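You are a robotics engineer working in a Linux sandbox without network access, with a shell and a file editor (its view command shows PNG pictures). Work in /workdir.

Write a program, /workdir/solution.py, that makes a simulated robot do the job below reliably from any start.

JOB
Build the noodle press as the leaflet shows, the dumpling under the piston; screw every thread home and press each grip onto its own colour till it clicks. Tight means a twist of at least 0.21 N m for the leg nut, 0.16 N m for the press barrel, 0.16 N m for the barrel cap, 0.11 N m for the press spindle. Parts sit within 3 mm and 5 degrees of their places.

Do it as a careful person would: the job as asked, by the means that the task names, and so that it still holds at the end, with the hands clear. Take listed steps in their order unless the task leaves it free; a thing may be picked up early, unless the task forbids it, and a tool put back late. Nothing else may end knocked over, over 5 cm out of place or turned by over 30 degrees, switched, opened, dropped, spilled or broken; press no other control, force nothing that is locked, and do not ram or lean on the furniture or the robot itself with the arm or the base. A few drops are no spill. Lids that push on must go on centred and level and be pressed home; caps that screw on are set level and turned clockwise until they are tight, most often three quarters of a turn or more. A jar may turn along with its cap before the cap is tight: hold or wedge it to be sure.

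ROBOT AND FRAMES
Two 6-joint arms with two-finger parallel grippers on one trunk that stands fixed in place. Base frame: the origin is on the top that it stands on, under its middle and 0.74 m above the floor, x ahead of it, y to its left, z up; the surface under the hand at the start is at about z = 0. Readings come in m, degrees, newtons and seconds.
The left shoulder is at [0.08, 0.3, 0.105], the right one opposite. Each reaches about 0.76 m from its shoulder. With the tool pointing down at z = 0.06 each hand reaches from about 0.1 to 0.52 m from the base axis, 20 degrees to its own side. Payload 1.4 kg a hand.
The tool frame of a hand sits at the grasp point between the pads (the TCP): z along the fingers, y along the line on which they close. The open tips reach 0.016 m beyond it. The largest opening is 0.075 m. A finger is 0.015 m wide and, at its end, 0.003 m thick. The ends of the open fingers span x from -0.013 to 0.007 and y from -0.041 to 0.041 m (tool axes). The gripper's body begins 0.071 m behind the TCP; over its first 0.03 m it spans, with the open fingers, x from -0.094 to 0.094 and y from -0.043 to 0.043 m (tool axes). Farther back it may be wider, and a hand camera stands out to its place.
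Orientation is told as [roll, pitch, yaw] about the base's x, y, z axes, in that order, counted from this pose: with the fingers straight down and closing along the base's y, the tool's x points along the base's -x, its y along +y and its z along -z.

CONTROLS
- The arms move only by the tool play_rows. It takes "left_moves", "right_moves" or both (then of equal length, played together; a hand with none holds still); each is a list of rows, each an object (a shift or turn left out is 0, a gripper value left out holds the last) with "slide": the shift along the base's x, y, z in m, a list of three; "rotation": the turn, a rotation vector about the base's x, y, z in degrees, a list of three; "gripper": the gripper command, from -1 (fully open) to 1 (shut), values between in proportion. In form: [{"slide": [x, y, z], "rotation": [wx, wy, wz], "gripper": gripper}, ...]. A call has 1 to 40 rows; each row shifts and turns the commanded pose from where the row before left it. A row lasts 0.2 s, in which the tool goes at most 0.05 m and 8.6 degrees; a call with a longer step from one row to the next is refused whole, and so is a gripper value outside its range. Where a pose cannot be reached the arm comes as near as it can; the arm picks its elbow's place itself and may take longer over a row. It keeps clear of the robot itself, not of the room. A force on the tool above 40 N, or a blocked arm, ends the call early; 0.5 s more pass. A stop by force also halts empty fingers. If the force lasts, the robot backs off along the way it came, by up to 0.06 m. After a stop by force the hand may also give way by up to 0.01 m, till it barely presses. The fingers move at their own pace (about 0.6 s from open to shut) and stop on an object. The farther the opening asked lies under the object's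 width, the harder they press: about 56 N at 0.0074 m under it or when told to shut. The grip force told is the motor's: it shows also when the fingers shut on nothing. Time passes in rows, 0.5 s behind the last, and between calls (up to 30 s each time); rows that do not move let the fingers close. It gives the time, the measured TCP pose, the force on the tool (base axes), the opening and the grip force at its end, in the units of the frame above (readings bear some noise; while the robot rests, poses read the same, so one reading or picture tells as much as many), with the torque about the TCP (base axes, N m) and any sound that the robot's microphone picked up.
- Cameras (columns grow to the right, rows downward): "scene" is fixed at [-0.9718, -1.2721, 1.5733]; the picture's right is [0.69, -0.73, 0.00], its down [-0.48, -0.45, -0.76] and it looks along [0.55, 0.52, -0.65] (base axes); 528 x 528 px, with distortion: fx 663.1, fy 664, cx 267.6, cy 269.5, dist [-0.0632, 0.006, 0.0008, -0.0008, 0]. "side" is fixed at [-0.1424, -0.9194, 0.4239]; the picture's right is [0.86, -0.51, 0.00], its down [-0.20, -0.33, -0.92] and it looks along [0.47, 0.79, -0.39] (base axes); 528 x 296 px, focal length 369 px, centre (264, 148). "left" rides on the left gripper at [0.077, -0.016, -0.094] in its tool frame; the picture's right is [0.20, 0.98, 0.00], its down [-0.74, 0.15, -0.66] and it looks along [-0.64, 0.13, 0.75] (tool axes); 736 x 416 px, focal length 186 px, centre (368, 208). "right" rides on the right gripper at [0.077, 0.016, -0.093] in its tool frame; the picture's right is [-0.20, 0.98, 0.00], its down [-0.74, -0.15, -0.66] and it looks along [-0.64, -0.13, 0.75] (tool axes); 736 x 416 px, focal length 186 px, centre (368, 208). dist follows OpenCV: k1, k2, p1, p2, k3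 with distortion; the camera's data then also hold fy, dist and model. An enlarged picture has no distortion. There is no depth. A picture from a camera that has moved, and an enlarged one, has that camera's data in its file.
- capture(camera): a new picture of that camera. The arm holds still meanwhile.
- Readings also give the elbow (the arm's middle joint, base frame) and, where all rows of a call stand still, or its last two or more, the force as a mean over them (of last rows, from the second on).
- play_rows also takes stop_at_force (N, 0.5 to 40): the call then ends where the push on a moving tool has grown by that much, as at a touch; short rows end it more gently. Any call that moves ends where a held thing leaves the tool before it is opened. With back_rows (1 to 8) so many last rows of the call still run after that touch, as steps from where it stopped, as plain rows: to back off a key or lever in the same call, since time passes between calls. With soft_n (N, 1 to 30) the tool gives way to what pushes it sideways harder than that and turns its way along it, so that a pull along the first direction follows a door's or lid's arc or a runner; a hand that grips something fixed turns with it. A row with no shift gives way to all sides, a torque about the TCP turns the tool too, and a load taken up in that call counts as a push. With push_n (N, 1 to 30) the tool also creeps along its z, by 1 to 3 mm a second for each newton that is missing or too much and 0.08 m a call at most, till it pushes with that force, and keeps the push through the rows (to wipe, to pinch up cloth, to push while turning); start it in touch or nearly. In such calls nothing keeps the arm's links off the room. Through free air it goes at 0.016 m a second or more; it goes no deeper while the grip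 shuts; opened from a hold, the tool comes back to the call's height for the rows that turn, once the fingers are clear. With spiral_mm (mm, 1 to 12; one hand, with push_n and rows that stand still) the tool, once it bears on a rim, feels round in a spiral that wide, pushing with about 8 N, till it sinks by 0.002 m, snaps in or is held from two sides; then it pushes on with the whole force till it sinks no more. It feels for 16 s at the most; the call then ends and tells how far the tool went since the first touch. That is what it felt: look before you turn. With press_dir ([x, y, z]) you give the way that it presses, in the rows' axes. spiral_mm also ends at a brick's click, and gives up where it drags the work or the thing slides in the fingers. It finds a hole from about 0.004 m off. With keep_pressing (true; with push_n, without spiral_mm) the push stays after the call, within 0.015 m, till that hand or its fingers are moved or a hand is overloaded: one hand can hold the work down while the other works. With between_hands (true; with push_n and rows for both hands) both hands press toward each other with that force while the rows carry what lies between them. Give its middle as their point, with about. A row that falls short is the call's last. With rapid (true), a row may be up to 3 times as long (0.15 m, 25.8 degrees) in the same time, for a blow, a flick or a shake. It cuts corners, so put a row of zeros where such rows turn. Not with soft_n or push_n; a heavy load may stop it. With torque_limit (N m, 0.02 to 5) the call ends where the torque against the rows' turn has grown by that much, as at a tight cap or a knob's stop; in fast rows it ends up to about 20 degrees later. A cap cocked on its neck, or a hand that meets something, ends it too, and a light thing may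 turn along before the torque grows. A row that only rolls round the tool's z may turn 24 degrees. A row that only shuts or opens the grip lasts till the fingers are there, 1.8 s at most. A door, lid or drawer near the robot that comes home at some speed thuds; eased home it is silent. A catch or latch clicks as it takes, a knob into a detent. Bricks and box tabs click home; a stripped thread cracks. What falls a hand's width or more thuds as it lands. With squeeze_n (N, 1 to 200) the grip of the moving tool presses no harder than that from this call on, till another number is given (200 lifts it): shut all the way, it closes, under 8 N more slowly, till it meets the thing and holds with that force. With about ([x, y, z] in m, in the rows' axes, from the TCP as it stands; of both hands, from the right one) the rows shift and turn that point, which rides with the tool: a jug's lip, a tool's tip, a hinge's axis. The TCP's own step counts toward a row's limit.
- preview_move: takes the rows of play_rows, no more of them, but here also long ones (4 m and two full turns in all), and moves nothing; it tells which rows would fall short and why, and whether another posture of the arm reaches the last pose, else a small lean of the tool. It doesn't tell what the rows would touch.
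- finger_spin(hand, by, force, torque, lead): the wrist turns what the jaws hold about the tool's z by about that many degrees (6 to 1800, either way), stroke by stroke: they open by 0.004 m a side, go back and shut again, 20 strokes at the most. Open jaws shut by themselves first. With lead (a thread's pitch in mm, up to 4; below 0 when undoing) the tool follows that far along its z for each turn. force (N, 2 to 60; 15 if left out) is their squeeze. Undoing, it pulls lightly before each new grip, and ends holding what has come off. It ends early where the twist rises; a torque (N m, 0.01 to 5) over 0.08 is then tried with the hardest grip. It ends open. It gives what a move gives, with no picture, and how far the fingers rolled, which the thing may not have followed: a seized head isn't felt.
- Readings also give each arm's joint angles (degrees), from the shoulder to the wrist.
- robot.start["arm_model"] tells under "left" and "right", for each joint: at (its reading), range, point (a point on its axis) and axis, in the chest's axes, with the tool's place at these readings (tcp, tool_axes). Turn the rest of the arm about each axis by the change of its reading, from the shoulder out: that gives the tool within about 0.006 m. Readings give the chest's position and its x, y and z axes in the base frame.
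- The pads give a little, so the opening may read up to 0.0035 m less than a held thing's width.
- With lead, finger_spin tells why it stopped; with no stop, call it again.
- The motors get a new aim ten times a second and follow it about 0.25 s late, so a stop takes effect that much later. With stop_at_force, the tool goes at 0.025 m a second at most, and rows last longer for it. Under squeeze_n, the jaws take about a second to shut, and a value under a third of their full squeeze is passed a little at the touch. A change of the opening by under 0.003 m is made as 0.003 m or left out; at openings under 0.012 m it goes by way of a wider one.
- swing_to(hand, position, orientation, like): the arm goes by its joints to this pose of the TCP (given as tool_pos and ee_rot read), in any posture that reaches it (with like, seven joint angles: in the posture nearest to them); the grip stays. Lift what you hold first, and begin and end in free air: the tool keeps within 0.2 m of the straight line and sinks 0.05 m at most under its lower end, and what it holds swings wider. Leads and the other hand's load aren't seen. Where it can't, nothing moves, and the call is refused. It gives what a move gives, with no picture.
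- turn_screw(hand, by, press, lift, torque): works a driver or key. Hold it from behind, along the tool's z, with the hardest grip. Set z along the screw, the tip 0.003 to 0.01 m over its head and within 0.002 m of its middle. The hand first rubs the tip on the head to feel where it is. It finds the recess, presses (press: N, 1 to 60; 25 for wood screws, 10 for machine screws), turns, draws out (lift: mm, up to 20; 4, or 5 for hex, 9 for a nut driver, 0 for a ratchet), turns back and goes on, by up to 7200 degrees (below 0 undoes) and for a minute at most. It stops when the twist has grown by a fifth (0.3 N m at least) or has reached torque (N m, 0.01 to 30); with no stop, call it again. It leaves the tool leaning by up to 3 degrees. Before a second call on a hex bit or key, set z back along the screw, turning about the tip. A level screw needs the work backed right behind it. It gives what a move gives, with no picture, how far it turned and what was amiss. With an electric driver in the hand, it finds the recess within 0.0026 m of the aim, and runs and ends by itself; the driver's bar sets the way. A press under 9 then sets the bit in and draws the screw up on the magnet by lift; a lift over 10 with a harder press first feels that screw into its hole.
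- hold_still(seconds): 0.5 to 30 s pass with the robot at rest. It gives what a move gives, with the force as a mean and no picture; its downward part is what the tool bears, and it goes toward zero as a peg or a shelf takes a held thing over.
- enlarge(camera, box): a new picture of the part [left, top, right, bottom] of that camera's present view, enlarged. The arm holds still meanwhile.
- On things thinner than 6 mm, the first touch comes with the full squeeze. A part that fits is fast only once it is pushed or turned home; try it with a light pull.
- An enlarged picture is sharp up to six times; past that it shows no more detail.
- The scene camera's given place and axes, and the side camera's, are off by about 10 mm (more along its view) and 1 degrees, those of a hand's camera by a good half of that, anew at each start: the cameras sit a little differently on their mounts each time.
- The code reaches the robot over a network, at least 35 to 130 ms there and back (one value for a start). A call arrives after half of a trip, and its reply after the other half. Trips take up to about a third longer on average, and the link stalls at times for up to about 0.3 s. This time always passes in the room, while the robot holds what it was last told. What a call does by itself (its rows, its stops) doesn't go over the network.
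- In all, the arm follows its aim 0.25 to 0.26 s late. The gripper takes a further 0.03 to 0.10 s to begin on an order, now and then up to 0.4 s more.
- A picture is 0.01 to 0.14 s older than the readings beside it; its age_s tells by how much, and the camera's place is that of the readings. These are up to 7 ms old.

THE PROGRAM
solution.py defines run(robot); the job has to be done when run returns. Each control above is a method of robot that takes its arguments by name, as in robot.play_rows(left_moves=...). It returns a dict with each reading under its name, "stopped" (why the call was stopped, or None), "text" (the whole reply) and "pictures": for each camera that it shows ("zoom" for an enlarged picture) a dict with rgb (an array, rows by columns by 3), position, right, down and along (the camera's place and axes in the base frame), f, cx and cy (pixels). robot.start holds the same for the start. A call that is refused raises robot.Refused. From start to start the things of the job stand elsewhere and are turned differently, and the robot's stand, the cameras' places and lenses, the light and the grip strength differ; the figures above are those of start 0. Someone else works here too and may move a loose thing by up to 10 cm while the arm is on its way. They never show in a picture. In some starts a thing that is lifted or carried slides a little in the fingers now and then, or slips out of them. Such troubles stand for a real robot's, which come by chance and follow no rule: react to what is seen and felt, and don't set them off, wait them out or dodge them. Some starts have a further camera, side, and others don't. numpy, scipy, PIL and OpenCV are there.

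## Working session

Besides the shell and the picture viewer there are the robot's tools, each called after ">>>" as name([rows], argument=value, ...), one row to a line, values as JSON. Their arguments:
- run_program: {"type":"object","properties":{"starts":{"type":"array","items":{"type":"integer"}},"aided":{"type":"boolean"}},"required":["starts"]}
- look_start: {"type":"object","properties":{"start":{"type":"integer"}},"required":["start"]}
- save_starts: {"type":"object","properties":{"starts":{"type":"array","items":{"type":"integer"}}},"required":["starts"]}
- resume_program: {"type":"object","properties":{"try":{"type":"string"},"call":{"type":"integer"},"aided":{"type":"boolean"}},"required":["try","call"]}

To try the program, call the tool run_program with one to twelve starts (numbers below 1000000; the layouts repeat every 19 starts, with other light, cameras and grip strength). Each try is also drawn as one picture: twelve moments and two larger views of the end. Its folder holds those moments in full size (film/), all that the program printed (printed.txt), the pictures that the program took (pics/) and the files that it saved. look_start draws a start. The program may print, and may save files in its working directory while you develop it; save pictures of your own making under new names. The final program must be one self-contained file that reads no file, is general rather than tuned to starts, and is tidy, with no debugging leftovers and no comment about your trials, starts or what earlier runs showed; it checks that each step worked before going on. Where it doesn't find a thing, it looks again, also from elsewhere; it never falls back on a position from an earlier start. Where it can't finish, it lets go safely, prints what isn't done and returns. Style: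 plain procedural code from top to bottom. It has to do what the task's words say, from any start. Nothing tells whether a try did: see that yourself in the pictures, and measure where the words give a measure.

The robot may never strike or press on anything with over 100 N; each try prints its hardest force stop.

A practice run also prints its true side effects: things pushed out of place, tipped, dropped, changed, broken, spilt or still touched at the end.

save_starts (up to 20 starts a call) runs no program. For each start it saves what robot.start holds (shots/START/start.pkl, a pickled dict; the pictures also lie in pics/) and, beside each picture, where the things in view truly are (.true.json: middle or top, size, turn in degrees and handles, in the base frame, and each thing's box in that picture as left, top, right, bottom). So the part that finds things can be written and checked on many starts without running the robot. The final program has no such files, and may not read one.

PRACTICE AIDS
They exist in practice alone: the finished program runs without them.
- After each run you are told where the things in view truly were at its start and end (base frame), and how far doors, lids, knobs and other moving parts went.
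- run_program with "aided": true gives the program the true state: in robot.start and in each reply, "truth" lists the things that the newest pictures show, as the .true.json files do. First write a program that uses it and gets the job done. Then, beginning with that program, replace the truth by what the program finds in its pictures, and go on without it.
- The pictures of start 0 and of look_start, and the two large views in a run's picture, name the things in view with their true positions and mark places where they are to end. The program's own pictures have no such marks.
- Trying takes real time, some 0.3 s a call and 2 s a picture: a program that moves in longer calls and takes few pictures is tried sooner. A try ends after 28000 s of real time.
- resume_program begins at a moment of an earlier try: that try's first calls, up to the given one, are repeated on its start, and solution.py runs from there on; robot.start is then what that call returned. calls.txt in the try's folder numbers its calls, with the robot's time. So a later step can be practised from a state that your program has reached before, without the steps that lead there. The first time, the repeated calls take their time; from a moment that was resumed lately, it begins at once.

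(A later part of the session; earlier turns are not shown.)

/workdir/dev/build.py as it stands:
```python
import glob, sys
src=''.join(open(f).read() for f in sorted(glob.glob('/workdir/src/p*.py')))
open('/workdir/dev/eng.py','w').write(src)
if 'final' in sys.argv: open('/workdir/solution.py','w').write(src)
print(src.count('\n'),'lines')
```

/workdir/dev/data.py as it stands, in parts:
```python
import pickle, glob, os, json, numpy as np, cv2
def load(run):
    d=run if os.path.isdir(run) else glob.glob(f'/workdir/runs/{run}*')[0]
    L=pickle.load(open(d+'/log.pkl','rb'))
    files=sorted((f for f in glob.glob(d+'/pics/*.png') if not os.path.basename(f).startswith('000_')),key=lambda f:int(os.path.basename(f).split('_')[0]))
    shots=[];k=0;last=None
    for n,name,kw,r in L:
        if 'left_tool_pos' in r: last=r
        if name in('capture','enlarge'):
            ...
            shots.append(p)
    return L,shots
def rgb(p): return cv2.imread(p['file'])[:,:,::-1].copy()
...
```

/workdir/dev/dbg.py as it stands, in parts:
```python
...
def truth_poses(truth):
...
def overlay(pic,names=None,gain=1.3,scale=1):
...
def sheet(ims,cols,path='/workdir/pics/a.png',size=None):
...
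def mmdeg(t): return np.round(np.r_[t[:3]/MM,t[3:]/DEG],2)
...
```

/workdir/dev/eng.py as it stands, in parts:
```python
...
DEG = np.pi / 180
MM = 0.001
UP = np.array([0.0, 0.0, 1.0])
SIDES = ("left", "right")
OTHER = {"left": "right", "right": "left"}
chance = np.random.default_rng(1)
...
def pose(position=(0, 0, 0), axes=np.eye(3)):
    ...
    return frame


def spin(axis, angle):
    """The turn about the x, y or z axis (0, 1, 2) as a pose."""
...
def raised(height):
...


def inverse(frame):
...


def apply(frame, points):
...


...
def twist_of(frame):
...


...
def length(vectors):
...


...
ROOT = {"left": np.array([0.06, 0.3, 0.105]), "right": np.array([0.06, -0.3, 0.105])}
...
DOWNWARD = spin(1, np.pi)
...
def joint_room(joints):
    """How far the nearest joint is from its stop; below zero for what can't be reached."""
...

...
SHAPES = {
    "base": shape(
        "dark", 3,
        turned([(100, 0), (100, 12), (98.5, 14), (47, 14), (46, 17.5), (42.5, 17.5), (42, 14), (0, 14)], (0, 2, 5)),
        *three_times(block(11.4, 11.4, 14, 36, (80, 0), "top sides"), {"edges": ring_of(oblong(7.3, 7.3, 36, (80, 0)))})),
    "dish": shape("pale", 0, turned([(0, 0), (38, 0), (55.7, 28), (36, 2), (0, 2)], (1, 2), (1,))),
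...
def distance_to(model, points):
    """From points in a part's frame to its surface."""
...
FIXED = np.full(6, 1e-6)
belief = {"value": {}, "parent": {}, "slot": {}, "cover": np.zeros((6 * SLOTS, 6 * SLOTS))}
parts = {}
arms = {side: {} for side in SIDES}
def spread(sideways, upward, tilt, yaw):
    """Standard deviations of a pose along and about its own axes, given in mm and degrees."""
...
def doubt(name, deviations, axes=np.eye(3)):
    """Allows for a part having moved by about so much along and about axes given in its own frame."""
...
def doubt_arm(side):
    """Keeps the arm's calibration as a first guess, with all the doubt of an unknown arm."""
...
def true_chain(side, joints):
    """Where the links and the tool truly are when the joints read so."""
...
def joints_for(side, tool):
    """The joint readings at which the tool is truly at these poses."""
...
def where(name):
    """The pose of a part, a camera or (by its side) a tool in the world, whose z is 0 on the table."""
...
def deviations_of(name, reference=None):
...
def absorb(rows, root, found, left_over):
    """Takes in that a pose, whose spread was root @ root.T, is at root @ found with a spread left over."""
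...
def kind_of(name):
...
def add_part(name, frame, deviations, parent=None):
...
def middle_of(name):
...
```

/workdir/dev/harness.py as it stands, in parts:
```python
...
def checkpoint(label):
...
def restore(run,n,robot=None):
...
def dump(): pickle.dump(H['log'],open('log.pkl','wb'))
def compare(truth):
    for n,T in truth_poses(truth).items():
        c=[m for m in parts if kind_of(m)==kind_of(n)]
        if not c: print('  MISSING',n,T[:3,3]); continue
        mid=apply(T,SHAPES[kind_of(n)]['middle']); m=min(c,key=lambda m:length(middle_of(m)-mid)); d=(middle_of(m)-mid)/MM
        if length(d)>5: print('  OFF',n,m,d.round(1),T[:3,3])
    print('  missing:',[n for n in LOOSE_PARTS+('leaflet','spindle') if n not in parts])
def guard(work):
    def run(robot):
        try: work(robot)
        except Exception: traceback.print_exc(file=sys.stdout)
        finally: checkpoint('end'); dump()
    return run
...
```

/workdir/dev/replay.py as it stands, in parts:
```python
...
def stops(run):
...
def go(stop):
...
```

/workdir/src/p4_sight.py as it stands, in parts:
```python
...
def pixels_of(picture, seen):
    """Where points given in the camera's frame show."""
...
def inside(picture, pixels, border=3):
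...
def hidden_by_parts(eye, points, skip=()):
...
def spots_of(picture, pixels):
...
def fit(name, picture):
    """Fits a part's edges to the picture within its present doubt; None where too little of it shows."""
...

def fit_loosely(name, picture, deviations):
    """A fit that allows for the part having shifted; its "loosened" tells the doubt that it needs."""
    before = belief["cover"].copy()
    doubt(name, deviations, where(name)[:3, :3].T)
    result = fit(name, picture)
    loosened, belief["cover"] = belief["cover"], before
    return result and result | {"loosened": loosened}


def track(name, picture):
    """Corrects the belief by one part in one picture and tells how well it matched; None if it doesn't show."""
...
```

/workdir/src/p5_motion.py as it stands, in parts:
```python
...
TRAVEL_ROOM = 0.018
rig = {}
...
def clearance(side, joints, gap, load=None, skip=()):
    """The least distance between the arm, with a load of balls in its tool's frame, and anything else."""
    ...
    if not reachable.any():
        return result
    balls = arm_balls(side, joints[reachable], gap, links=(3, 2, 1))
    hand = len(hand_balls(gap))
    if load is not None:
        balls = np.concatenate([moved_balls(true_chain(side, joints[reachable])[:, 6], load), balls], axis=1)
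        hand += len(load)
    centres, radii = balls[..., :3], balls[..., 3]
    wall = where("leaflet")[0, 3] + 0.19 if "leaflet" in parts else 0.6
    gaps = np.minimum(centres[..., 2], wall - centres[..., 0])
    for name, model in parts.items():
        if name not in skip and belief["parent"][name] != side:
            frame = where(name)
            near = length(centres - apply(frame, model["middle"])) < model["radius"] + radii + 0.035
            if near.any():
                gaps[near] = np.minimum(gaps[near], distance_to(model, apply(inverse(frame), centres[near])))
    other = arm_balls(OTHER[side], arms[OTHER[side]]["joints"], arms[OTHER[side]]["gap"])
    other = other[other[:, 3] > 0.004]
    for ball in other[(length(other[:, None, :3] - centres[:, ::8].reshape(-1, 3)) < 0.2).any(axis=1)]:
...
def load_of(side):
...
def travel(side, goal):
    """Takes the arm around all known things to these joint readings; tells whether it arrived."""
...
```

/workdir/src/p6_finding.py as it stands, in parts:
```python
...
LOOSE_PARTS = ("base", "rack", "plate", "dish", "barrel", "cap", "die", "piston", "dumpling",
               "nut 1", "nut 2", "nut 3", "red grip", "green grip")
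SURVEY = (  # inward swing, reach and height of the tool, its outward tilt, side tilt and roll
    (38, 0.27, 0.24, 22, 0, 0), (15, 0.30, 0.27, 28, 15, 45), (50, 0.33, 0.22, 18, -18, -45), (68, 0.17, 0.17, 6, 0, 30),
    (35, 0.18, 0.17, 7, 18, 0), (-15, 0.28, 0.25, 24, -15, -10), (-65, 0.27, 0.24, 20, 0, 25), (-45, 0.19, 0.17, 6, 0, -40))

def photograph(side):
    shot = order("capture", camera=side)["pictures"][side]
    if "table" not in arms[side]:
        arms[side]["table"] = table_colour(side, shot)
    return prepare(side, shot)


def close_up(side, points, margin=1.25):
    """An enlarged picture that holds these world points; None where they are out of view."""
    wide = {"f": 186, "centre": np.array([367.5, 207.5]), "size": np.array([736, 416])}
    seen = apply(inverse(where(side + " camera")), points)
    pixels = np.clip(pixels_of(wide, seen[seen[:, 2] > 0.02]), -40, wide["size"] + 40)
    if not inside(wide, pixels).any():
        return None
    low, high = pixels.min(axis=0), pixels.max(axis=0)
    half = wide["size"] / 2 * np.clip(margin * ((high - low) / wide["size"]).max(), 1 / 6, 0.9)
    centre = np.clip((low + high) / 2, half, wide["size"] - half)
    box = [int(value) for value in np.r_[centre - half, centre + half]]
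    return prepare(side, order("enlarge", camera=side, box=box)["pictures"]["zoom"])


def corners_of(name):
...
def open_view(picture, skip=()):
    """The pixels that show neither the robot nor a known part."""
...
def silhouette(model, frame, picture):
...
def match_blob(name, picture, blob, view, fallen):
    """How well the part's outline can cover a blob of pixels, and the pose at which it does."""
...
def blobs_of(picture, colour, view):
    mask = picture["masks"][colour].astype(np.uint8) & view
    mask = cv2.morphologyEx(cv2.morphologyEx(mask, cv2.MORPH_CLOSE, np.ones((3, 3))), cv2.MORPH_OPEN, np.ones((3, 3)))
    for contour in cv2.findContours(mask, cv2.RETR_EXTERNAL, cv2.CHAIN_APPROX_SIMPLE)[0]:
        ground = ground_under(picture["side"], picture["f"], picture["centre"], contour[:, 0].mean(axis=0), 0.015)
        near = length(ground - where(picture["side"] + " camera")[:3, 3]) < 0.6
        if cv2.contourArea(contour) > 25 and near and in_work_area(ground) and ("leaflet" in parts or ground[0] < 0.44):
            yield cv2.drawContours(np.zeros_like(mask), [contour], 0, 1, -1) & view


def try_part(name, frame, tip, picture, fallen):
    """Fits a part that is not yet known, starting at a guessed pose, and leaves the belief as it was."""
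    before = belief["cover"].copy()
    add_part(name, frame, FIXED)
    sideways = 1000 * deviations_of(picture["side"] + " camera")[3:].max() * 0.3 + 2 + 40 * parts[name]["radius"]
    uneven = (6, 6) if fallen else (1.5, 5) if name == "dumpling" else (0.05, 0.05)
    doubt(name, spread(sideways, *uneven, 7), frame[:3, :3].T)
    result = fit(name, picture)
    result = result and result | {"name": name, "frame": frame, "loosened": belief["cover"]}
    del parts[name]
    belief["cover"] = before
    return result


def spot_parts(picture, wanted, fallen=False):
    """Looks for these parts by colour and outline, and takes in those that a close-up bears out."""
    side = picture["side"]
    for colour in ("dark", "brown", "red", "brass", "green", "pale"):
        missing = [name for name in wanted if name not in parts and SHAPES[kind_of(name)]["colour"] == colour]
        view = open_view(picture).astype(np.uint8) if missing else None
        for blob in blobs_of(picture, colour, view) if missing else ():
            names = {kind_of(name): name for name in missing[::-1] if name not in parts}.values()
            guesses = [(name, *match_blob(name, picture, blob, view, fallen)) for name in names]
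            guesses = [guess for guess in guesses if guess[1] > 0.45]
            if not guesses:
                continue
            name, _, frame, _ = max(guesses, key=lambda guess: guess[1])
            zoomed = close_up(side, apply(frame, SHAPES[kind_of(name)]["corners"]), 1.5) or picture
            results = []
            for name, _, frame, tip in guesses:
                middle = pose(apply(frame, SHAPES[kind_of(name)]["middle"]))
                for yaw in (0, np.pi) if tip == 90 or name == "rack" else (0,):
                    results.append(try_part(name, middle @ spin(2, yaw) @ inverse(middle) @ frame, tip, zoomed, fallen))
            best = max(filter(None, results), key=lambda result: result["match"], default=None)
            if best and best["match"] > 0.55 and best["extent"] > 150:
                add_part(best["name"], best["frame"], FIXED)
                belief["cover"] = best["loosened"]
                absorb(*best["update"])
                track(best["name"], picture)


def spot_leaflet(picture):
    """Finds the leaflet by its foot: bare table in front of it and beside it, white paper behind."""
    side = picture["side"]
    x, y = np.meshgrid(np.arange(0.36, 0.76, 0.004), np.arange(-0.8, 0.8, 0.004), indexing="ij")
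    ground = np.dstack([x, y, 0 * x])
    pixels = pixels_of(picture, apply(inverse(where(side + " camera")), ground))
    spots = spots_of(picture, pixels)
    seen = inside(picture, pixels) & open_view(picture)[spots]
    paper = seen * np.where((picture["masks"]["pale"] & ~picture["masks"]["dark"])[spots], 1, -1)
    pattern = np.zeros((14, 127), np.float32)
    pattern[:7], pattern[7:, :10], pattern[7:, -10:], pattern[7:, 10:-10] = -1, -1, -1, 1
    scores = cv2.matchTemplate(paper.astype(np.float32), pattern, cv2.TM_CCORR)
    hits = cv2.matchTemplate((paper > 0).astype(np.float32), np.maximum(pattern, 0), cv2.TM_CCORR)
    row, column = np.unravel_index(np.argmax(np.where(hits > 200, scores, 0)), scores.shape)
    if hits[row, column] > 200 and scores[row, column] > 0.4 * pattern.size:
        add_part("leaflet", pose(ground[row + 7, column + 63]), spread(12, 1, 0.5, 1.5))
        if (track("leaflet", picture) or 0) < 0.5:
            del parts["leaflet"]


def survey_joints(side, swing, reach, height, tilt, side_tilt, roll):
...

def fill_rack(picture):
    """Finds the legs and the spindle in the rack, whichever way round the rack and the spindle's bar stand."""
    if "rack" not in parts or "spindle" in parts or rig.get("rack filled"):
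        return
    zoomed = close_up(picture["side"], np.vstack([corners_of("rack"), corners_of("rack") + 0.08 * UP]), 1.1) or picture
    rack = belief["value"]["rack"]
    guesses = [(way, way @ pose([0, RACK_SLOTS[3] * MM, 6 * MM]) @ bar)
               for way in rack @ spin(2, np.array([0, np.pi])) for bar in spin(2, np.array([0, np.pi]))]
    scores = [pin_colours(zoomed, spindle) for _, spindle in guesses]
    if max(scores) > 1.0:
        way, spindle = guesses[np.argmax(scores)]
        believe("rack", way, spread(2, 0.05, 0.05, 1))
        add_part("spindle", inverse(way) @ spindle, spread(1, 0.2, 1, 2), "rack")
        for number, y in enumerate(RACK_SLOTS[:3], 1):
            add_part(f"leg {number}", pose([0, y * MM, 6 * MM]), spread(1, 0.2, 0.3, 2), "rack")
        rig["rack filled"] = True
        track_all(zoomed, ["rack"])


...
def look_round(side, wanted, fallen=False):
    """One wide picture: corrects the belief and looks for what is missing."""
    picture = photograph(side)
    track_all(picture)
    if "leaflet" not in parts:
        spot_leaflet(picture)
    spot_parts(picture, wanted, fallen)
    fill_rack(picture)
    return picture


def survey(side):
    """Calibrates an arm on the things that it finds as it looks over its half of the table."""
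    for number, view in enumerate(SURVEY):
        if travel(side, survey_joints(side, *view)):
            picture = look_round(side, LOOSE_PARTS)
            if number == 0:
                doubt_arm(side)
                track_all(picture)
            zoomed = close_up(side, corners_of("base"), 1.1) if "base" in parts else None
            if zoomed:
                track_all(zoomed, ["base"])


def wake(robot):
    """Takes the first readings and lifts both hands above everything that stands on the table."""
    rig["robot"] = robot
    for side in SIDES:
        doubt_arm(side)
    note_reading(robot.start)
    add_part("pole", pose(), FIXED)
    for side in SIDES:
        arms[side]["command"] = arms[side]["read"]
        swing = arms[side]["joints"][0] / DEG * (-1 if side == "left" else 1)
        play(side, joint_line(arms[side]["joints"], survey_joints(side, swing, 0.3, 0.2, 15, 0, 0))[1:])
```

```bash
cd /workdir/src; python - <<'E'
s=open('p4_sight.py').read()
s=s.replace('''def fit_loosely(''','''def best_fit(name, picture, tries=3):
    return max(filter(None, (fit(name, picture) for _ in range(tries))), key=lambda result: result["match"], default=None)


def fit_loosely(''').replace('''    doubt(name, deviations, where(name)[:3, :3].T)
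    result = fit(name, picture)''','''    doubt(name, deviations, where(name)[:3, :3].T)
    result = best_fit(name, picture, 2)''')
s=s.replace('''    result = fit(name, picture)
    if result is None:
        return None
''','''    unsure = deviations_of(name, picture["side"] + " camera")[:3].max() > 2 * MM
    result = best_fit(name, picture, 4 if unsure else 1)
    if result is None:
        return None
''')
open('p4_sight.py','w').write(s)

s=open('p5_motion.py').read()
s=s.replace('''    wall = where("leaflet")[0, 3] + 0.19 if "leaflet" in parts else 0.6
    gaps = np.minimum(centres[..., 2], wall - centres[..., 0])
''','''    wall = where("leaflet")[0, 3] + 0.19 if "leaflet" in parts else 0.45 + 0.55 * centres[..., 2]
    gaps = np.minimum(centres[..., 2] - rig["floor"], wall - centres[..., 0])
''')
open('p5_motion.py','w').write(s)

s=open('p6_finding.py').read()
s=s.replace('''    mask = picture["masks"][colour].astype(np.uint8) & view
''','''    mask = picture["masks"]["warm" if colour == "red" else colour].astype(np.uint8) & view
''')
s=s.replace('''            yield cv2.drawContours(np.zeros_like(mask), [contour], 0, 1, -1) & view
''','''            blob = cv2.drawContours(np.zeros_like(mask), [contour], 0, 1, -1) & view
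            if picture["masks"][colour][blob > 0].mean() > 0.4:
                yield blob
''')
s=s.replace('''    result = fit(name, picture)
    result = result and''','''    result = best_fit(name, picture, 2)
    result = result and''')
s=s.replace('''    sideways = 1000 * deviations_of(picture["side"] + " camera")[3:].max() * 0.3 + 2 + 40 * parts[name]["radius"]
''','''    sideways = 3 + 40 * parts[name]["radius"] + deviations_of(name, picture["side"] + " camera")[:3].max() / MM
''')
s=s.replace('np.arange(0.36, 0.76, 0.004)','np.arange(0.38, 0.69, 0.004)')
s=s.replace('''        if (track("leaflet", picture) or 0) < 0.5:
            del parts["leaflet"]
''','''        face = (silhouette(parts["leaflet"], where("leaflet"), picture) > 0) & open_view(picture, ["leaflet"])
        drawings = picture["masks"]["warm"][face].sum() > 0.015 * face.sum()
        if not drawings or (track("leaflet", picture) or 0) < 0.5:
            del parts["leaflet"]
''')
a=s.index('def survey(side)'); b=s.index('def wake(')
s=s[:a]+'''def viewpoints(side, target, distances, elevations=(35, 85)):
    """Joint readings, with room around the arm, at which its camera sees the target clear of its fingers."""
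    def some(low, high):
        return chance.uniform(low, high, 5000)

    eyes = pose(target) @ spin(2, some(-np.pi, np.pi)) @ spin(1, (90 - some(*elevations)) * DEG) @ raised(some(*distances))
    cameras = eyes @ DOWNWARD @ spin(2, some(-np.pi, np.pi)) @ spin(0, -some(14, 28) * DEG) @ spin(1, some(-20, 20) * DEG)
    joints = joints_for(side, cameras @ inverse(belief["value"][side + " camera"]))
    joints = joints[joint_room(joints) > 4 * DEG][:300]
    return joints[clearance(side, joints, arms[side]["gap"], load_of(side)) > TRAVEL_ROOM + 0.007]


def glimpse_base(side):
    """Takes the base for the dark blob that fits it best, as a rough first guess."""
    picture = photograph(side)
    view = open_view(picture).astype(np.uint8)
    guesses = [match_blob("base", picture, blob, view, False)[:2] for blob in blobs_of(picture, "dark", view)
               if blob.sum() > 1500]
    overlap, frame = max(guesses, key=lambda guess: guess[0], default=(0, None))
    return frame if overlap > 0.6 else None


def find_base():
    """Looks about until it has the base in a close view, and tells which arm saw it."""
    for view in SURVEY:
        for side in SIDES:
            rough = glimpse_base(side) if travel(side, survey_joints(side, *view)) else None
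            if rough is None:
                continue
            side = "left" if rough[1, 3] > 0 else "right"
            choices = viewpoints(side, rough[:3, 3], (0.24, 0.32), (50, 85))
            if not len(choices) or not travel(side, choices[np.argmin(length(choices[:, 4:]))]):
                continue
            rough = glimpse_base(side)
            if rough is not None:
                picture = close_up(side, apply(rough, SHAPES["base"]["corners"]), 1.3)
                results = [try_part("base", rough @ spin(2, yaw * DEG), 0, picture, False) for yaw in range(0, 120, 12)]
                if adopt(results):
                    return side
    raise RuntimeError("the base was not found")


def calibrate(side):
    """Learns an arm's errors by looking at the base from postures that differ as much as they can."""
    choices = np.vstack([viewpoints(side, middle_of("base"), (0.2, 0.42), (30, 85)) for _ in range(2)])
    choices = choices[(np.abs(choices[:, 4]) < 45 * DEG) & (np.abs(choices[:, 5]) < 95 * DEG)]
    seen = []
    for number in range(8):
        if not len(choices):
            break
        if number:
            apart = length(choices[:, None] - np.array(seen)).min(axis=1)
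            index = np.argmin(np.abs(apart - 0.3 * number))
        else:
            index = np.argmin(length(choices - arms[side]["joints"]) if "table" in arms[side] else length(choices[:, 4:]))
        seen.append(choices[index])
        if travel(side, choices[index]):
            wide = photograph(side)
            zoomed = close_up(side, corners_of("base"), 1.2) or wide
            for picture in (wide, zoomed):
                if number == 0:
                    doubt_arm(side)
                    doubt("base", spread(8, 0, 0, 1.5) * (not arms[OTHER[side]].get("calibrated")))
                track("base", picture)
    arms[side]["calibrated"] = True


def survey(side):
    for view in SURVEY:
        if travel(side, survey_joints(side, *view)):
            look_round(side, LOOSE_PARTS)


'''+s[b:]
s=s.replace('''    rig["robot"] = robot
''','''    rig["robot"], rig["floor"] = robot, 0.1
''')
s=s.replace('''            best = max(filter(None, results), key=lambda result: result["match"], default=None)
            if best and best["match"] > 0.55 and best["extent"] > 150:
                add_part(best["name"], best["frame"], FIXED)
                belief["cover"] = best["loosened"]
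                absorb(*best["update"])
                track(best["name"], picture)
''','''            adopt(results)
''')
s=s.replace('''def spot_parts(''','''def adopt(results):
    """Takes in the best of the tried parts if it matches well enough."""
    best = max(filter(None, results), key=lambda result: result["match"], default=None)
    if not best or best["match"] < 0.55 or best["extent"] < 150:
        return False
    add_part(best["name"], best["frame"], FIXED)
    belief["cover"] = best["loosened"]
    absorb(*best["update"])
    return True


def spot_parts(''')
open('p6_finding.py','w').write(s)
E
cd ../dev; python build.py; python - <<'E'
s=open('harness.py').read()
a=s.index('def compare'); b=s.index('def guard')
s=s[:a]+'''def gauge(tr):
    """world <- truth transform from matched parts"""
    A=[];B=[]
    for n in('base','dish','plate','barrel','cap','spindle','die','piston'):
        if n in parts and n in tr: A.append(apply(tr[n],SHAPES[n]['middle'])[:2]); B.append(middle_of(n)[:2])
    A=np.array(A);B=np.array(B)
    k=length(A-B-(A-B)[0])<.04; A=A[k];B=B[k]
    a=A-A.mean(0);b=B-B.mean(0); ang=np.arctan2((a[:,0]*b[:,1]-a[:,1]*b[:,0]).sum(),(a*b).sum()+1e-9)
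    return pose([*B.mean(0),0])@spin(2,ang)@pose([*-A.mean(0),0])
def compare(truth):
    tr=truth_poses(truth); G=gauge(tr); print('  gauge',mmdeg(twist_of(G))[[0,1,5]],end=' '); errs=[]
    for n,T in tr.items():
        c=[m for m in parts if kind_of(m)==kind_of(n)]; T=G@T
        if not c: continue
        mid=apply(T,SHAPES[kind_of(n)]['middle']); m=min(c,key=lambda m:length(middle_of(m)-mid)); d=(middle_of(m)-mid)/MM
        if length(d)>4: print('OFF',n,d.round(0),end='; ')
        else: errs.append(length(d))
    print('median %.1f'%np.median(errs),'missing:',[n for n in LOOSE_PARTS+('leaflet','spindle') if n not in parts])
'''+s[b:]
open('harness.py','w').write(s)
E
cat > ../solution.py <<'E'
import sys; sys.path.insert(0,'/workdir/dev')
from harness import *
_track=eng.track
def tr(n,p):
    d=mmdeg(deviations_of(n,p['side']+' camera')); m=_track(n,p)
    if len(parts)==2: print('%.1f:%.2f'%(d[:3].max(),m or 0),end=' ')
    return m
eng.track=tr
def work(robot):
    wake(robot)
    s=find_base(); checkpoint('found '+s)
    for k in (s,OTHER[s]): calibrate(k); checkpoint('cal')
    for k in (s,OTHER[s]): survey(k)
    compare(robot.start['truth'])
    for s in SIDES: print(s,*[np.round(belief['value'][s+' '+k]/DEG,2) for k in('offsets','sag','play')])
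run=guard(work)
E
```

```text
1247 lines
```

>>> run_program(starts=[1,8], aided=true)

```text
start 1: the program ran to its end; ended at 109 s after 89 calls; force stops 0; side effects: none; picture: runs/009_start1/film.png
truly, at the start (base frame, m): press base middle [0.33, 0.227, 0.018], turned -90.0 degrees; noodle dish middle [0.086, 0.532, 0.014], turned 18.0 degrees; press leg middle [0.493, 0.078, 0.054], turned -106.0 degrees; press leg middle [0.48, 0.03, 0.054], turned -106.0 degrees; press leg middle [0.466, -0.018, 0.054], turned -106.0 degrees; press top plate middle [0.398, 0.486, 0.009], turned -20.0 degrees; noodle die middle [0.152, 0.097, 0.008], turned 25.0 degrees; rice dumpling middle [0.482, 0.177, 0.018], turned -75.0 degrees; press piston middle [0.252, -0.169, 0.015], turned -20.0 degrees; leg nut middle [0.405, -0.14, 0.007], turned 93.0 degrees; leg nut middle [0.183, -0.036, 0.007], turned 163.0 degrees; leg nut middle [0.302, 0.04, 0.007], turned -86.0 degrees; press barrel middle [0.322, 0.705, 0.039], turned -150.0 degrees; barrel cap middle [0.102, 0.003, 0.014], turned 93.0 degrees; press spindle middle [0.449, -0.076, 0.046], turned -16.0 degrees; red spindle grip middle [0.237, 0.378, 0.011], turned -88.0 degrees
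truly, at the end (base frame, m): press base middle [0.33, 0.227, 0.018], turned -90.0 degrees; noodle dish middle [0.086, 0.532, 0.014], turned 18.0 degrees; press leg middle [0.493, 0.078, 0.054], turned -106.0 degrees; press leg middle [0.48, 0.03, 0.054], turned -106.0 degrees; press leg middle [0.466, -0.018, 0.054], turned -106.0 degrees; press top plate middle [0.398, 0.486, 0.009], turned -20.0 degrees; noodle die middle [0.152, 0.097, 0.008], turned 25.0 degrees; rice dumpling middle [0.482, 0.177, 0.018], turned -75.0 degrees; press piston middle [0.252, -0.169, 0.015], turned -20.0 degrees; leg nut middle [0.405, -0.14, 0.007], turned 93.0 degrees; leg nut middle [0.183, -0.036, 0.007], turned 163.0 degrees; leg nut middle [0.302, 0.04, 0.007], turned -86.0 degrees; press barrel middle [0.322, 0.705, 0.039], turned -150.0 degrees; barrel cap middle [0.102, 0.003, 0.014], turned 93.0 degrees; press spindle middle [0.449, -0.076, 0.046], turned -16.0 degrees; red spindle grip middle [0.237, 0.378, 0.011], turned -88.0 degrees
== [7] found left  sim 7 real 8 (waiting 6)
28.8:0.88 28.1:0.65 2.7:0.84 0.4:0.62 2.6:0.92 0.4:0.79 3.0:0.92 0.4:0.86 1.6:0.91 0.5:0.74 1.2:0.68 0.4:0.64 1.2:0.65 0.5:0.66 1.3:0.86 0.5:0.79 == [31] cal  sim 34 real 36 (waiting 31)
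30.3:0.73 30.9:0.65 1.3:0.73 0.6:0.66 2.7:0.72 0.6:0.57 2.1:0.83 0.7:0.60 3.1:0.69 0.5:0.62 1.7:0.74 0.5:0.66 2.1:0.72 0.6:0.48 1.0:0.85 0.5:0.69 == [55] cal  sim 66 real 67 (waiting 59)
1.7:0.73   gauge [ 0.85  8.11 -0.4 ] OFF nut 1 [ 2. -4.  0.]; median 2.3 missing: ['rack', 'plate', 'dish', 'barrel', 'dumpling', 'red grip', 'leaflet', 'spindle']
left [ 0.06  0.13 -0.34  0.54  0.07  0.09] [0.   0.09 0.06 0.41 0.   0.  ] [-0.13  0.   -0.   -0.01 -0.05  0.13]
right [-0.33 -0.3  -0.7   2.19  1.92  0.61] [ 0.    0.07  0.06  0.39  0.4  -0.  ] [-0.09 -0.   -0.   -0.   -0.09  0.2 ]
== [89] end  sim 109 real 107 (waiting 93)

start 8: the program ran to its end; ended at 117 s after 116 calls; force stops 0; side effects: none; picture: runs/009_start8/film.png
truly, at the start (base frame, m): press base middle [0.183, -0.01, 0.018], turned -13.0 degrees; noodle dish middle [0.259, 0.495, 0.014], turned 80.0 degrees; press leg middle [0.437, -0.056, 0.054], turned -100.0 degrees; press leg middle [0.429, -0.106, 0.054], turned -100.0 degrees; press leg middle [0.421, -0.155, 0.054], turned -100.0 degrees; press top plate middle [0.23, 0.254, 0.009], turned -168.0 degrees; noodle die middle [0.294, -0.248, 0.008], turned 36.0 degrees; rice dumpling middle [0.421, 0.221, 0.018], turned 17.0 degrees; press piston middle [0.388, -0.388, 0.015], turned 59.0 degrees; leg nut middle [0.251, -0.42, 0.007], turned -34.0 degrees; leg nut middle [0.39, 0.105, 0.007], turned -152.0 degrees; leg nut middle [0.289, -0.362, 0.007], turned 78.0 degrees; press barrel middle [0.611, 0.433, 0.039], turned 106.0 degrees; barrel cap middle [0.613, -0.283, 0.014], turned 179.0 degrees; press spindle middle [0.411, -0.214, 0.046], turned -10.0 degrees; red spindle grip middle [0.528, -0.198, 0.011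], turned 35.0 degrees
truly, at the end (base frame, m): press base middle [0.183, -0.01, 0.018], turned -13.0 degrees; noodle dish middle [0.259, 0.495, 0.014], turned 80.0 degrees; press leg middle [0.437, -0.056, 0.054], turned -100.0 degrees; press leg middle [0.429, -0.106, 0.054], turned -100.0 degrees; press leg middle [0.421, -0.155, 0.054], turned -100.0 degrees; press top plate middle [0.23, 0.254, 0.009], turned -168.0 degrees; noodle die middle [0.294, -0.248, 0.008], turned 36.0 degrees; rice dumpling middle [0.421, 0.221, 0.018], turned 17.0 degrees; press piston middle [0.388, -0.388, 0.015], turned 59.0 degrees; leg nut middle [0.251, -0.42, 0.007], turned -34.0 degrees; leg nut middle [0.39, 0.105, 0.007], turned -152.0 degrees; leg nut middle [0.289, -0.362, 0.007], turned 78.0 degrees; press barrel middle [0.611, 0.433, 0.039], turned 106.0 degrees; barrel cap middle [0.613, -0.283, 0.014], turned 179.0 degrees; press spindle middle [0.411, -0.214, 0.046], turned -10.0 degrees; red spindle grip middle [0.528, -0.198, 0.011], turned 35.0 degrees
== [7] found right  sim 8 real 10 (waiting 8)
28.5:0.84 27.6:0.71 2.4:0.86 0.4:0.77 2.9:0.98 0.5:0.87 2.9:0.90 0.5:0.82 1.8:0.73 0.5:0.59 1.8:0.68 0.4:0.64 1.3:0.87 0.5:0.75 0.9:0.62 0.5:0.66 == [33] cal  sim 32 real 37 (waiting 32)
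26.9:0.90 26.4:0.70 2.7:0.91 0.5:0.69 2.5:0.82 0.6:0.63 3.6:0.87 0.5:0.59 1.5:0.97 0.5:0.77 2.0:0.77 0.4:0.72 1.5:0.77 0.4:0.61 1.0:0.93 0.5:0.79 == [57] cal  sim 59 real 65 (waiting 57)
1.2:0.81   gauge [-4.8  -6.53  1.04] OFF base [ 3. -7. -1.]; OFF dish [ 8. -1. -0.]; OFF leg 1 [ 4. -6.  0.]; OFF leg 2 [ 3. -5.  0.]; OFF leg 3 [ 2. -5.  0.]; OFF plate [-18.  23.   0.]; OFF die [ 2. -4.  0.]; OFF piston [ 2. -5.  0.]; OFF nut 2 [ 5. -5.  0.]; OFF nut 3 [-37. -63.  -0.]; OFF spindle [ 2. -6.  0.]; median 3.8 missing: ['barrel', 'cap', 'dumpling', 'nut 3', 'red grip']
left [ 0.49  0.59 -0.09  3.64 -1.49  1.65] [ 0.   -0.    0.04  0.03  0.41  0.  ] [-0.07  0.01 -0.    0.   -0.08  0.08]
right [ 0.54  0.03  0.48 -2.05 -2.25  0.92] [ 0.    0.05  0.06  0.32  0.08 -0.  ] [-0.07  0.    0.    0.12  0.09  0.14]
== [116] end  sim 115 real 134 (waiting 114)
```

```bash
cd /workdir/dev; cat > t6.py <<'E'
from replay import *
import harness as hn, replay, sys
eng.order=replay.order
run,ck=sys.argv[1],int(sys.argv[2]); show=eval(sys.argv[3])
L,S=stops(run); hn.restore(run,ck); ims=[]
_try=eng.try_part
def tp(name,frame,tip,pic,fallen):
    r=_try(name,frame,tip,pic,fallen); print('    try',name,frame[:2,3],r and '%.2f %.1f %d'%(r['match'],r['surprise'],r['extent'])); return r
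eng.try_part=tp
for i,s in enumerate([s for s in S if s['wide']['n']>ck]):
    go(s); print(i,s['side'])
    pic=look_round(s['side'],LOOSE_PARTS)
    if i in show:
        im=overlay(pic); v=open_view(pic); im[~v]=im[~v]*.7+[60,0,60]; ims.append(im)
hn.compare(L[0][3]['truth'] if 'truth' in L[0][3] else pickle.load(open('/workdir/shots/%s/start.pkl'%run.split('start')[1],'rb'))['truth'])
sheet(ims,2)
E
python t6.py 009_start1 55 "(0,1,2,5,6,8)" 2>&1 | tail -70
```

```text
0 right
    try nut 1 [ 0.404 -0.135] 0.61 0.9 551
    try nut 2 [0.304 0.049] 0.69 0.5 540
    try nut 3 [ 0.183 -0.029] 0.59 0.9 342
    try green grip [ 0.204 -0.085] 0.66 1.2 397
    try green grip [ 0.231 -0.092] 0.93 1.0 350
    try dumpling [0.15  0.099] 0.34 1.6 1054
    try piston [0.149 0.112] 0.29 0.6 883
    try die [0.15  0.111] 0.42 3.0 1065
    try dumpling [ 0.247 -0.164] 0.44 3.5 447
    try piston [ 0.25  -0.164] 0.95 3.5 489
    try die [ 0.248 -0.164] 0.40 0.5 450
    try dumpling [ 0.375 -0.458] 0.40 5.3 382
    try die [ 0.38 -0.47] 0.21 5.1 363
1 right
    try cap [0.102 0.008] 0.85 1.1 865
    try dumpling [0.153 0.096] 0.37 3.1 1024
    try die [0.15  0.112] 0.75 1.7 1042
2 right
    try dumpling [ 0.243 -0.405] 0.06 2.0 1064
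    try dish [ 0.238 -0.41 ] 0.14 2.4 258
3 right
4 right
5 right
6 right
7 right
  gauge [-0.85  8.17 -0.43] OFF nut 1 [ 2. -4.  0.]; OFF nut 3 [4. 1. 0.]; median 2.2 missing: ['rack', 'plate', 'dish', 'barrel', 'dumpling', 'red grip', 'leaflet', 'spindle']
```

View /workdir/pics/a.png

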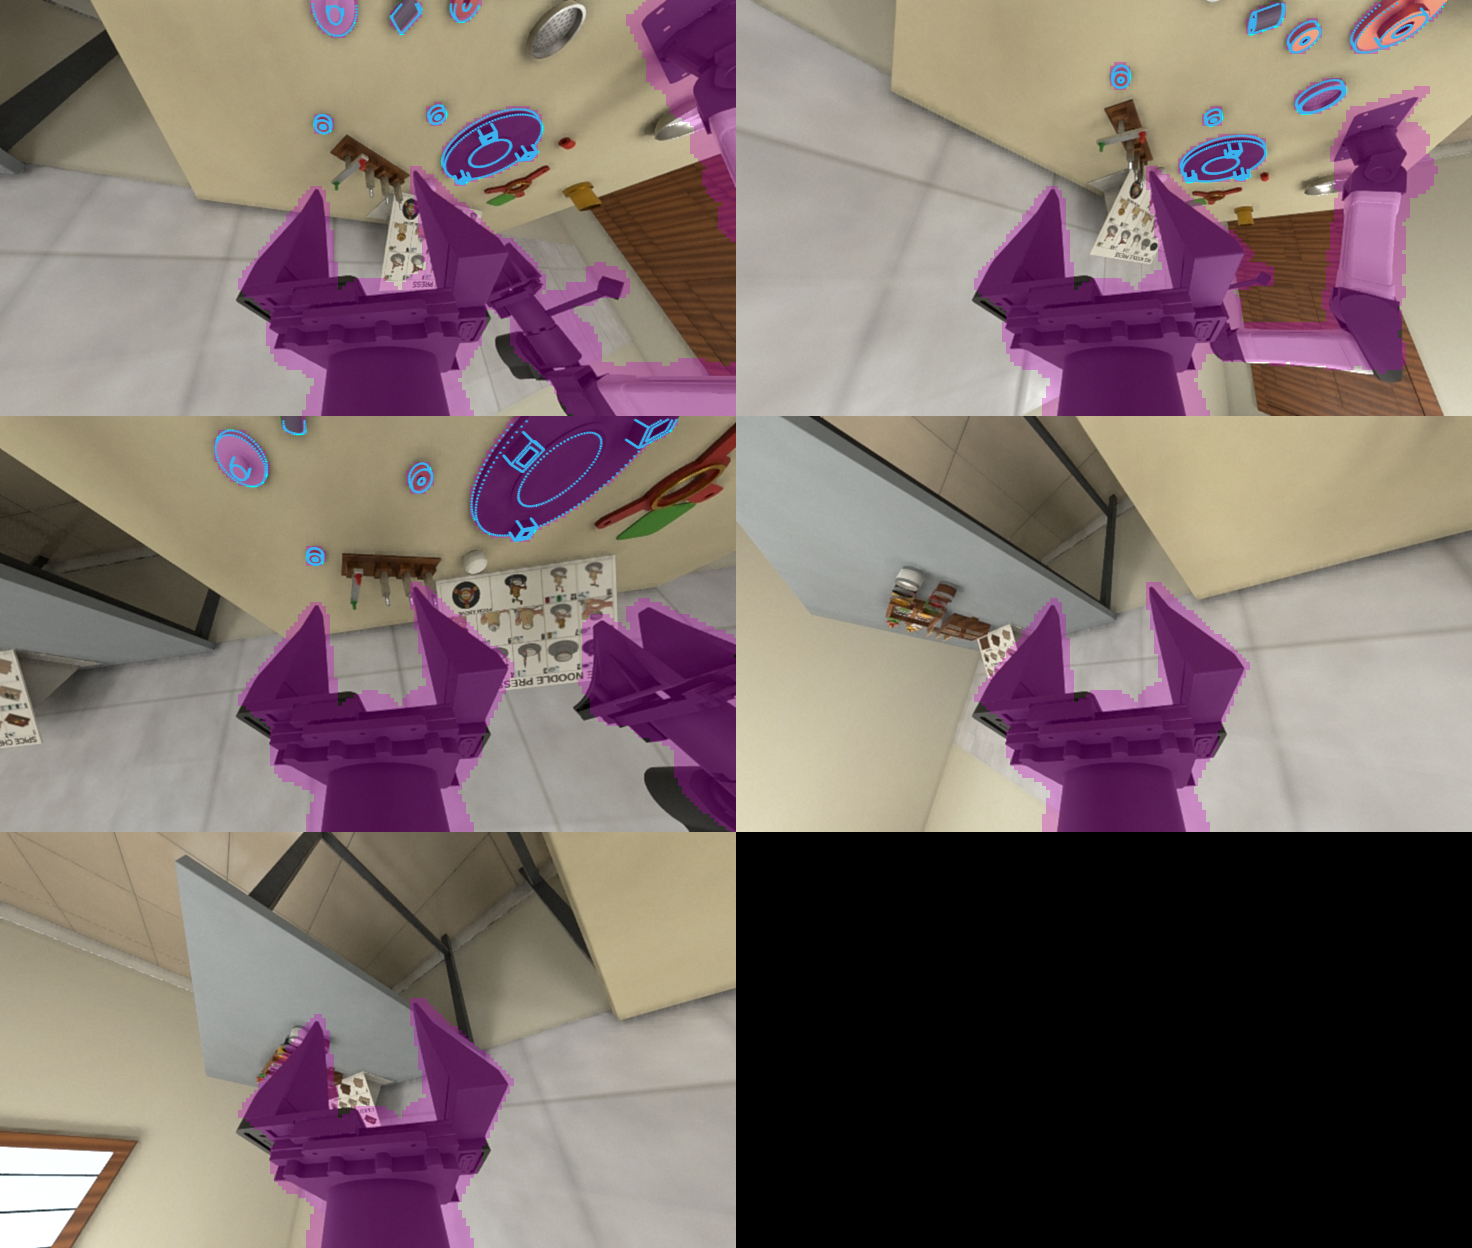

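```bash
cd /workdir/src; python - <<'E'
s=open('p6_finding.py').read()
a=s.index('SURVEY = ('); b=s.index('def photograph')
s=s[:a]+'''FIRST_LOOKS = ((38, 0.24, 0.21, 14, 0), (0, 0.24, 0.21, 14, 0), (60, 0.19, 0.17, 6, 15), (20, 0.33, 0.2, 16, 50))
WIDE = {"f": 186, "centre": np.array([367.5, 207.5]), "size": np.array([736, 416])}
LEAFLET_PLACES = np.stack(np.meshgrid(np.arange(0.42, 0.66, 0.008), np.arange(-0.5, 0.5, 0.008), 0), axis=-1).reshape(-1, 3)


'''+s[b:]
s=s.replace('''    wide = {"f": 186, "centre": np.array([367.5, 207.5]), "size": np.array([736, 416])}
''','').replace('pixels_of(wide,','pixels_of(WIDE,').replace('wide["size"]','WIDE["size"]').replace('inside(wide,','inside(WIDE,')
a=s.index('def spot_leaflet'); b=s.index('def fill_rack')
s=s[:a]+'''def vote_for_leaflet(picture):
    """The leaflet stands where a sheet of its size is full of lines and has bare surroundings."""
    across, up = np.meshgrid(np.linspace(-0.235, 0.235, 17), np.linspace(-0.07, 1.07, 11))
    on_sheet = ((np.abs(across) < 0.21) & (up > 0) & (up < 1)).ravel()
    sheet = np.dstack([np.where(up > 0, 0.157, 0.3) * up, across, 0.266 * np.maximum(up, 0)]).reshape(-1, 3)
    seen = apply(inverse(where(picture["side"] + " camera")), LEAFLET_PLACES[:, None] + sheet)
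    pixels = pixels_of(picture, seen)
    spots = spots_of(picture, pixels)
    busy = picture["distances"].min(axis=0)[spots] < 0.011 * picture["f"] / seen[..., 2]
    shown = inside(picture, pixels) & open_view(picture)[spots]
    rig["votes"] = rig.get("votes", 0) + (shown * np.where(on_sheet, busy - 0.5, 0.4 - 1.2 * busy)).sum(axis=1)


def place_leaflet():
    if "leaflet" not in parts and np.max(rig.get("votes", 0)) > 100:
        add_part("leaflet", pose(LEAFLET_PLACES[np.argmax(rig["votes"])]), spread(6, 1, 0.5, 1))


'''+s[b:]
s=s.replace('''    if "leaflet" not in parts:
        spot_leaflet(picture)
''','''    if "leaflet" not in parts:
        vote_for_leaflet(picture)
        place_leaflet()
''')
s=s.replace('''def viewpoints(side''','''def posture(side, swing, reach, height, tilt, roll):
    """Joint readings for a tool swung inward, reaching out, tilted outward and rolled inward by so much."""
    inward = -DEG if side == "left" else DEG
    tool = pose(ROOT[side] * [1, 1, 0]) @ spin(2, swing * inward) @ pose([reach, 0, height])
    return joints_for(side, tool @ spin(1, -tilt * DEG) @ spin(2, roll * inward) @ DOWNWARD)


def park(side):
    """Swings an arm out of the other's way."""
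    home = posture(side, -60, 0.22, 0.24, 22, 0)
    return length(arms[side]["joints"] - home) < 6 * DEG or travel(side, home)


def viewpoints(side''')
s=s.replace('''    for view in SURVEY:
        for side in SIDES:
            rough = glimpse_base(side) if travel(side, survey_joints(side, *view)) else None
            if rough is None:
                continue
            side = "left" if rough[1, 3] > 0 else "right"
''','''    for view in FIRST_LOOKS:
        for side in SIDES:
            park(OTHER[side])
            rough = glimpse_base(side) if travel(side, posture(side, *view)) else None
            if rough is None:
                continue
            side = "left" if rough[1, 3] > 0 else "right"
            park(OTHER[side])
''')
s=s.replace('''    choices = np.vstack([viewpoints(side, middle_of("base")''','''    park(OTHER[side])
    choices = np.vstack([viewpoints(side, middle_of("base")''')
s=s.replace('''                track("base", picture)
    arms''','''                track("base", picture)
            vote_for_leaflet(wide)
    arms''')
a=s.index('def survey(side)'); b=s.index('def wake(')
s=s[:a]+'''def well_seen(side, joints, cells):
    """Which places on the table the camera sees near, steeply and clear of the fingers at these joint readings."""
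    cameras = true_chain(side, joints)[..., 6, :, :] @ belief["value"][side + " camera"]
    seen = apply(inverse(cameras), cells)
    pixels = pixels_of(WIDE, seen)
    clear = inside(WIDE, pixels, 25) & (pixels[..., 1] < 165 + 0.5 * np.maximum(np.abs(pixels[..., 0] - 368) - 110, 0))
    return clear * np.clip((cameras[..., 2:3, 3] / length(seen) - 0.45) / 0.25, 0, 1)


def explore(wanted, centre, reach, fallen=False):
    """Looks over the table, first within that reach of the centre, till all the wanted parts are found."""
    cells = np.stack(np.meshgrid(np.arange(-0.04, 0.66, 0.04), np.arange(-0.76, 0.78, 0.04), 0), axis=-1).reshape(-1, 3)
    worth = 1 / (1 + (length(cells - centre) / reach) ** 6)
    if "leaflet" in parts:
        worth *= distance_to(parts["leaflet"], apply(inverse(where("leaflet")), cells + 0.01 * UP)) > 0
    side = "left" if centre[1] > 0 else "right"
    for _ in range(40):
        if all(name in parts for name in wanted):
            return True
        crowd = (length(cells[:, None] - cells) < 0.12) @ worth * chance.uniform(0.7, 1, len(cells))
        target = cells[np.argmax(crowd * worth * np.where((cells[:, 1] > 0) == (side == "left"), 2, 1))]
        if abs(target[1]) > 0.06 or chance.random() < 0.3:
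            side = "left" if target[1] > 0 else "right"
        park(OTHER[side])
        choices = viewpoints(side, target, (0.2, 0.4), (40, 88))
        if len(choices):
            gains = well_seen(side, choices, cells) @ worth / (1 + 0.3 * length(choices - arms[side]["joints"]))
            if travel(side, choices[np.argmax(gains)]):
                look_round(side, [name for name in wanted if fallen or name in LOOSE_PARTS], fallen)
                eye = where(side + " camera")[:3, 3]
                worth *= 1 - 0.8 * well_seen(side, arms[side]["joints"], cells) * ~hidden_by_parts(eye, cells)
        worth[length(cells - target) < 0.06] *= 0.5
    return all(name in parts for name in wanted)


'''+s[b:]
s=s.replace('survey_joints(side, swing, 0.3, 0.2, 15, 0, 0)','posture(side, swing, 0.3, 0.2, 15, 0)')
s+='''

def take_stock():
    """Calibrates both arms and finds every part."""
    side = find_base()
    calibrate(side)
    calibrate(OTHER[side])
    place_leaflet()
    explore(LOOSE_PARTS + ("spindle",), middle_of("base") + [0.05, 0, 0], 0.45)
    rig["floor"] = 0.0
'''
open('p6_finding.py','w').write(s)
E
cd ../dev; python build.py; cat > ../solution.py <<'E'
import sys; sys.path.insert(0,'/workdir/dev')
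from harness import *
_pl=eng.place_leaflet
def pl():
    if 'leaflet' not in parts: print('votes',rig['votes'].max(),LEAFLET_PLACES[rig['votes'].argmax()]); checkpoint('cal')
    _pl()
eng.place_leaflet=pl
def work(robot):
    wake(robot)
    take_stock()
    compare(robot.start['truth'])
run=guard(work)
E
```

```text
1293 lines
```

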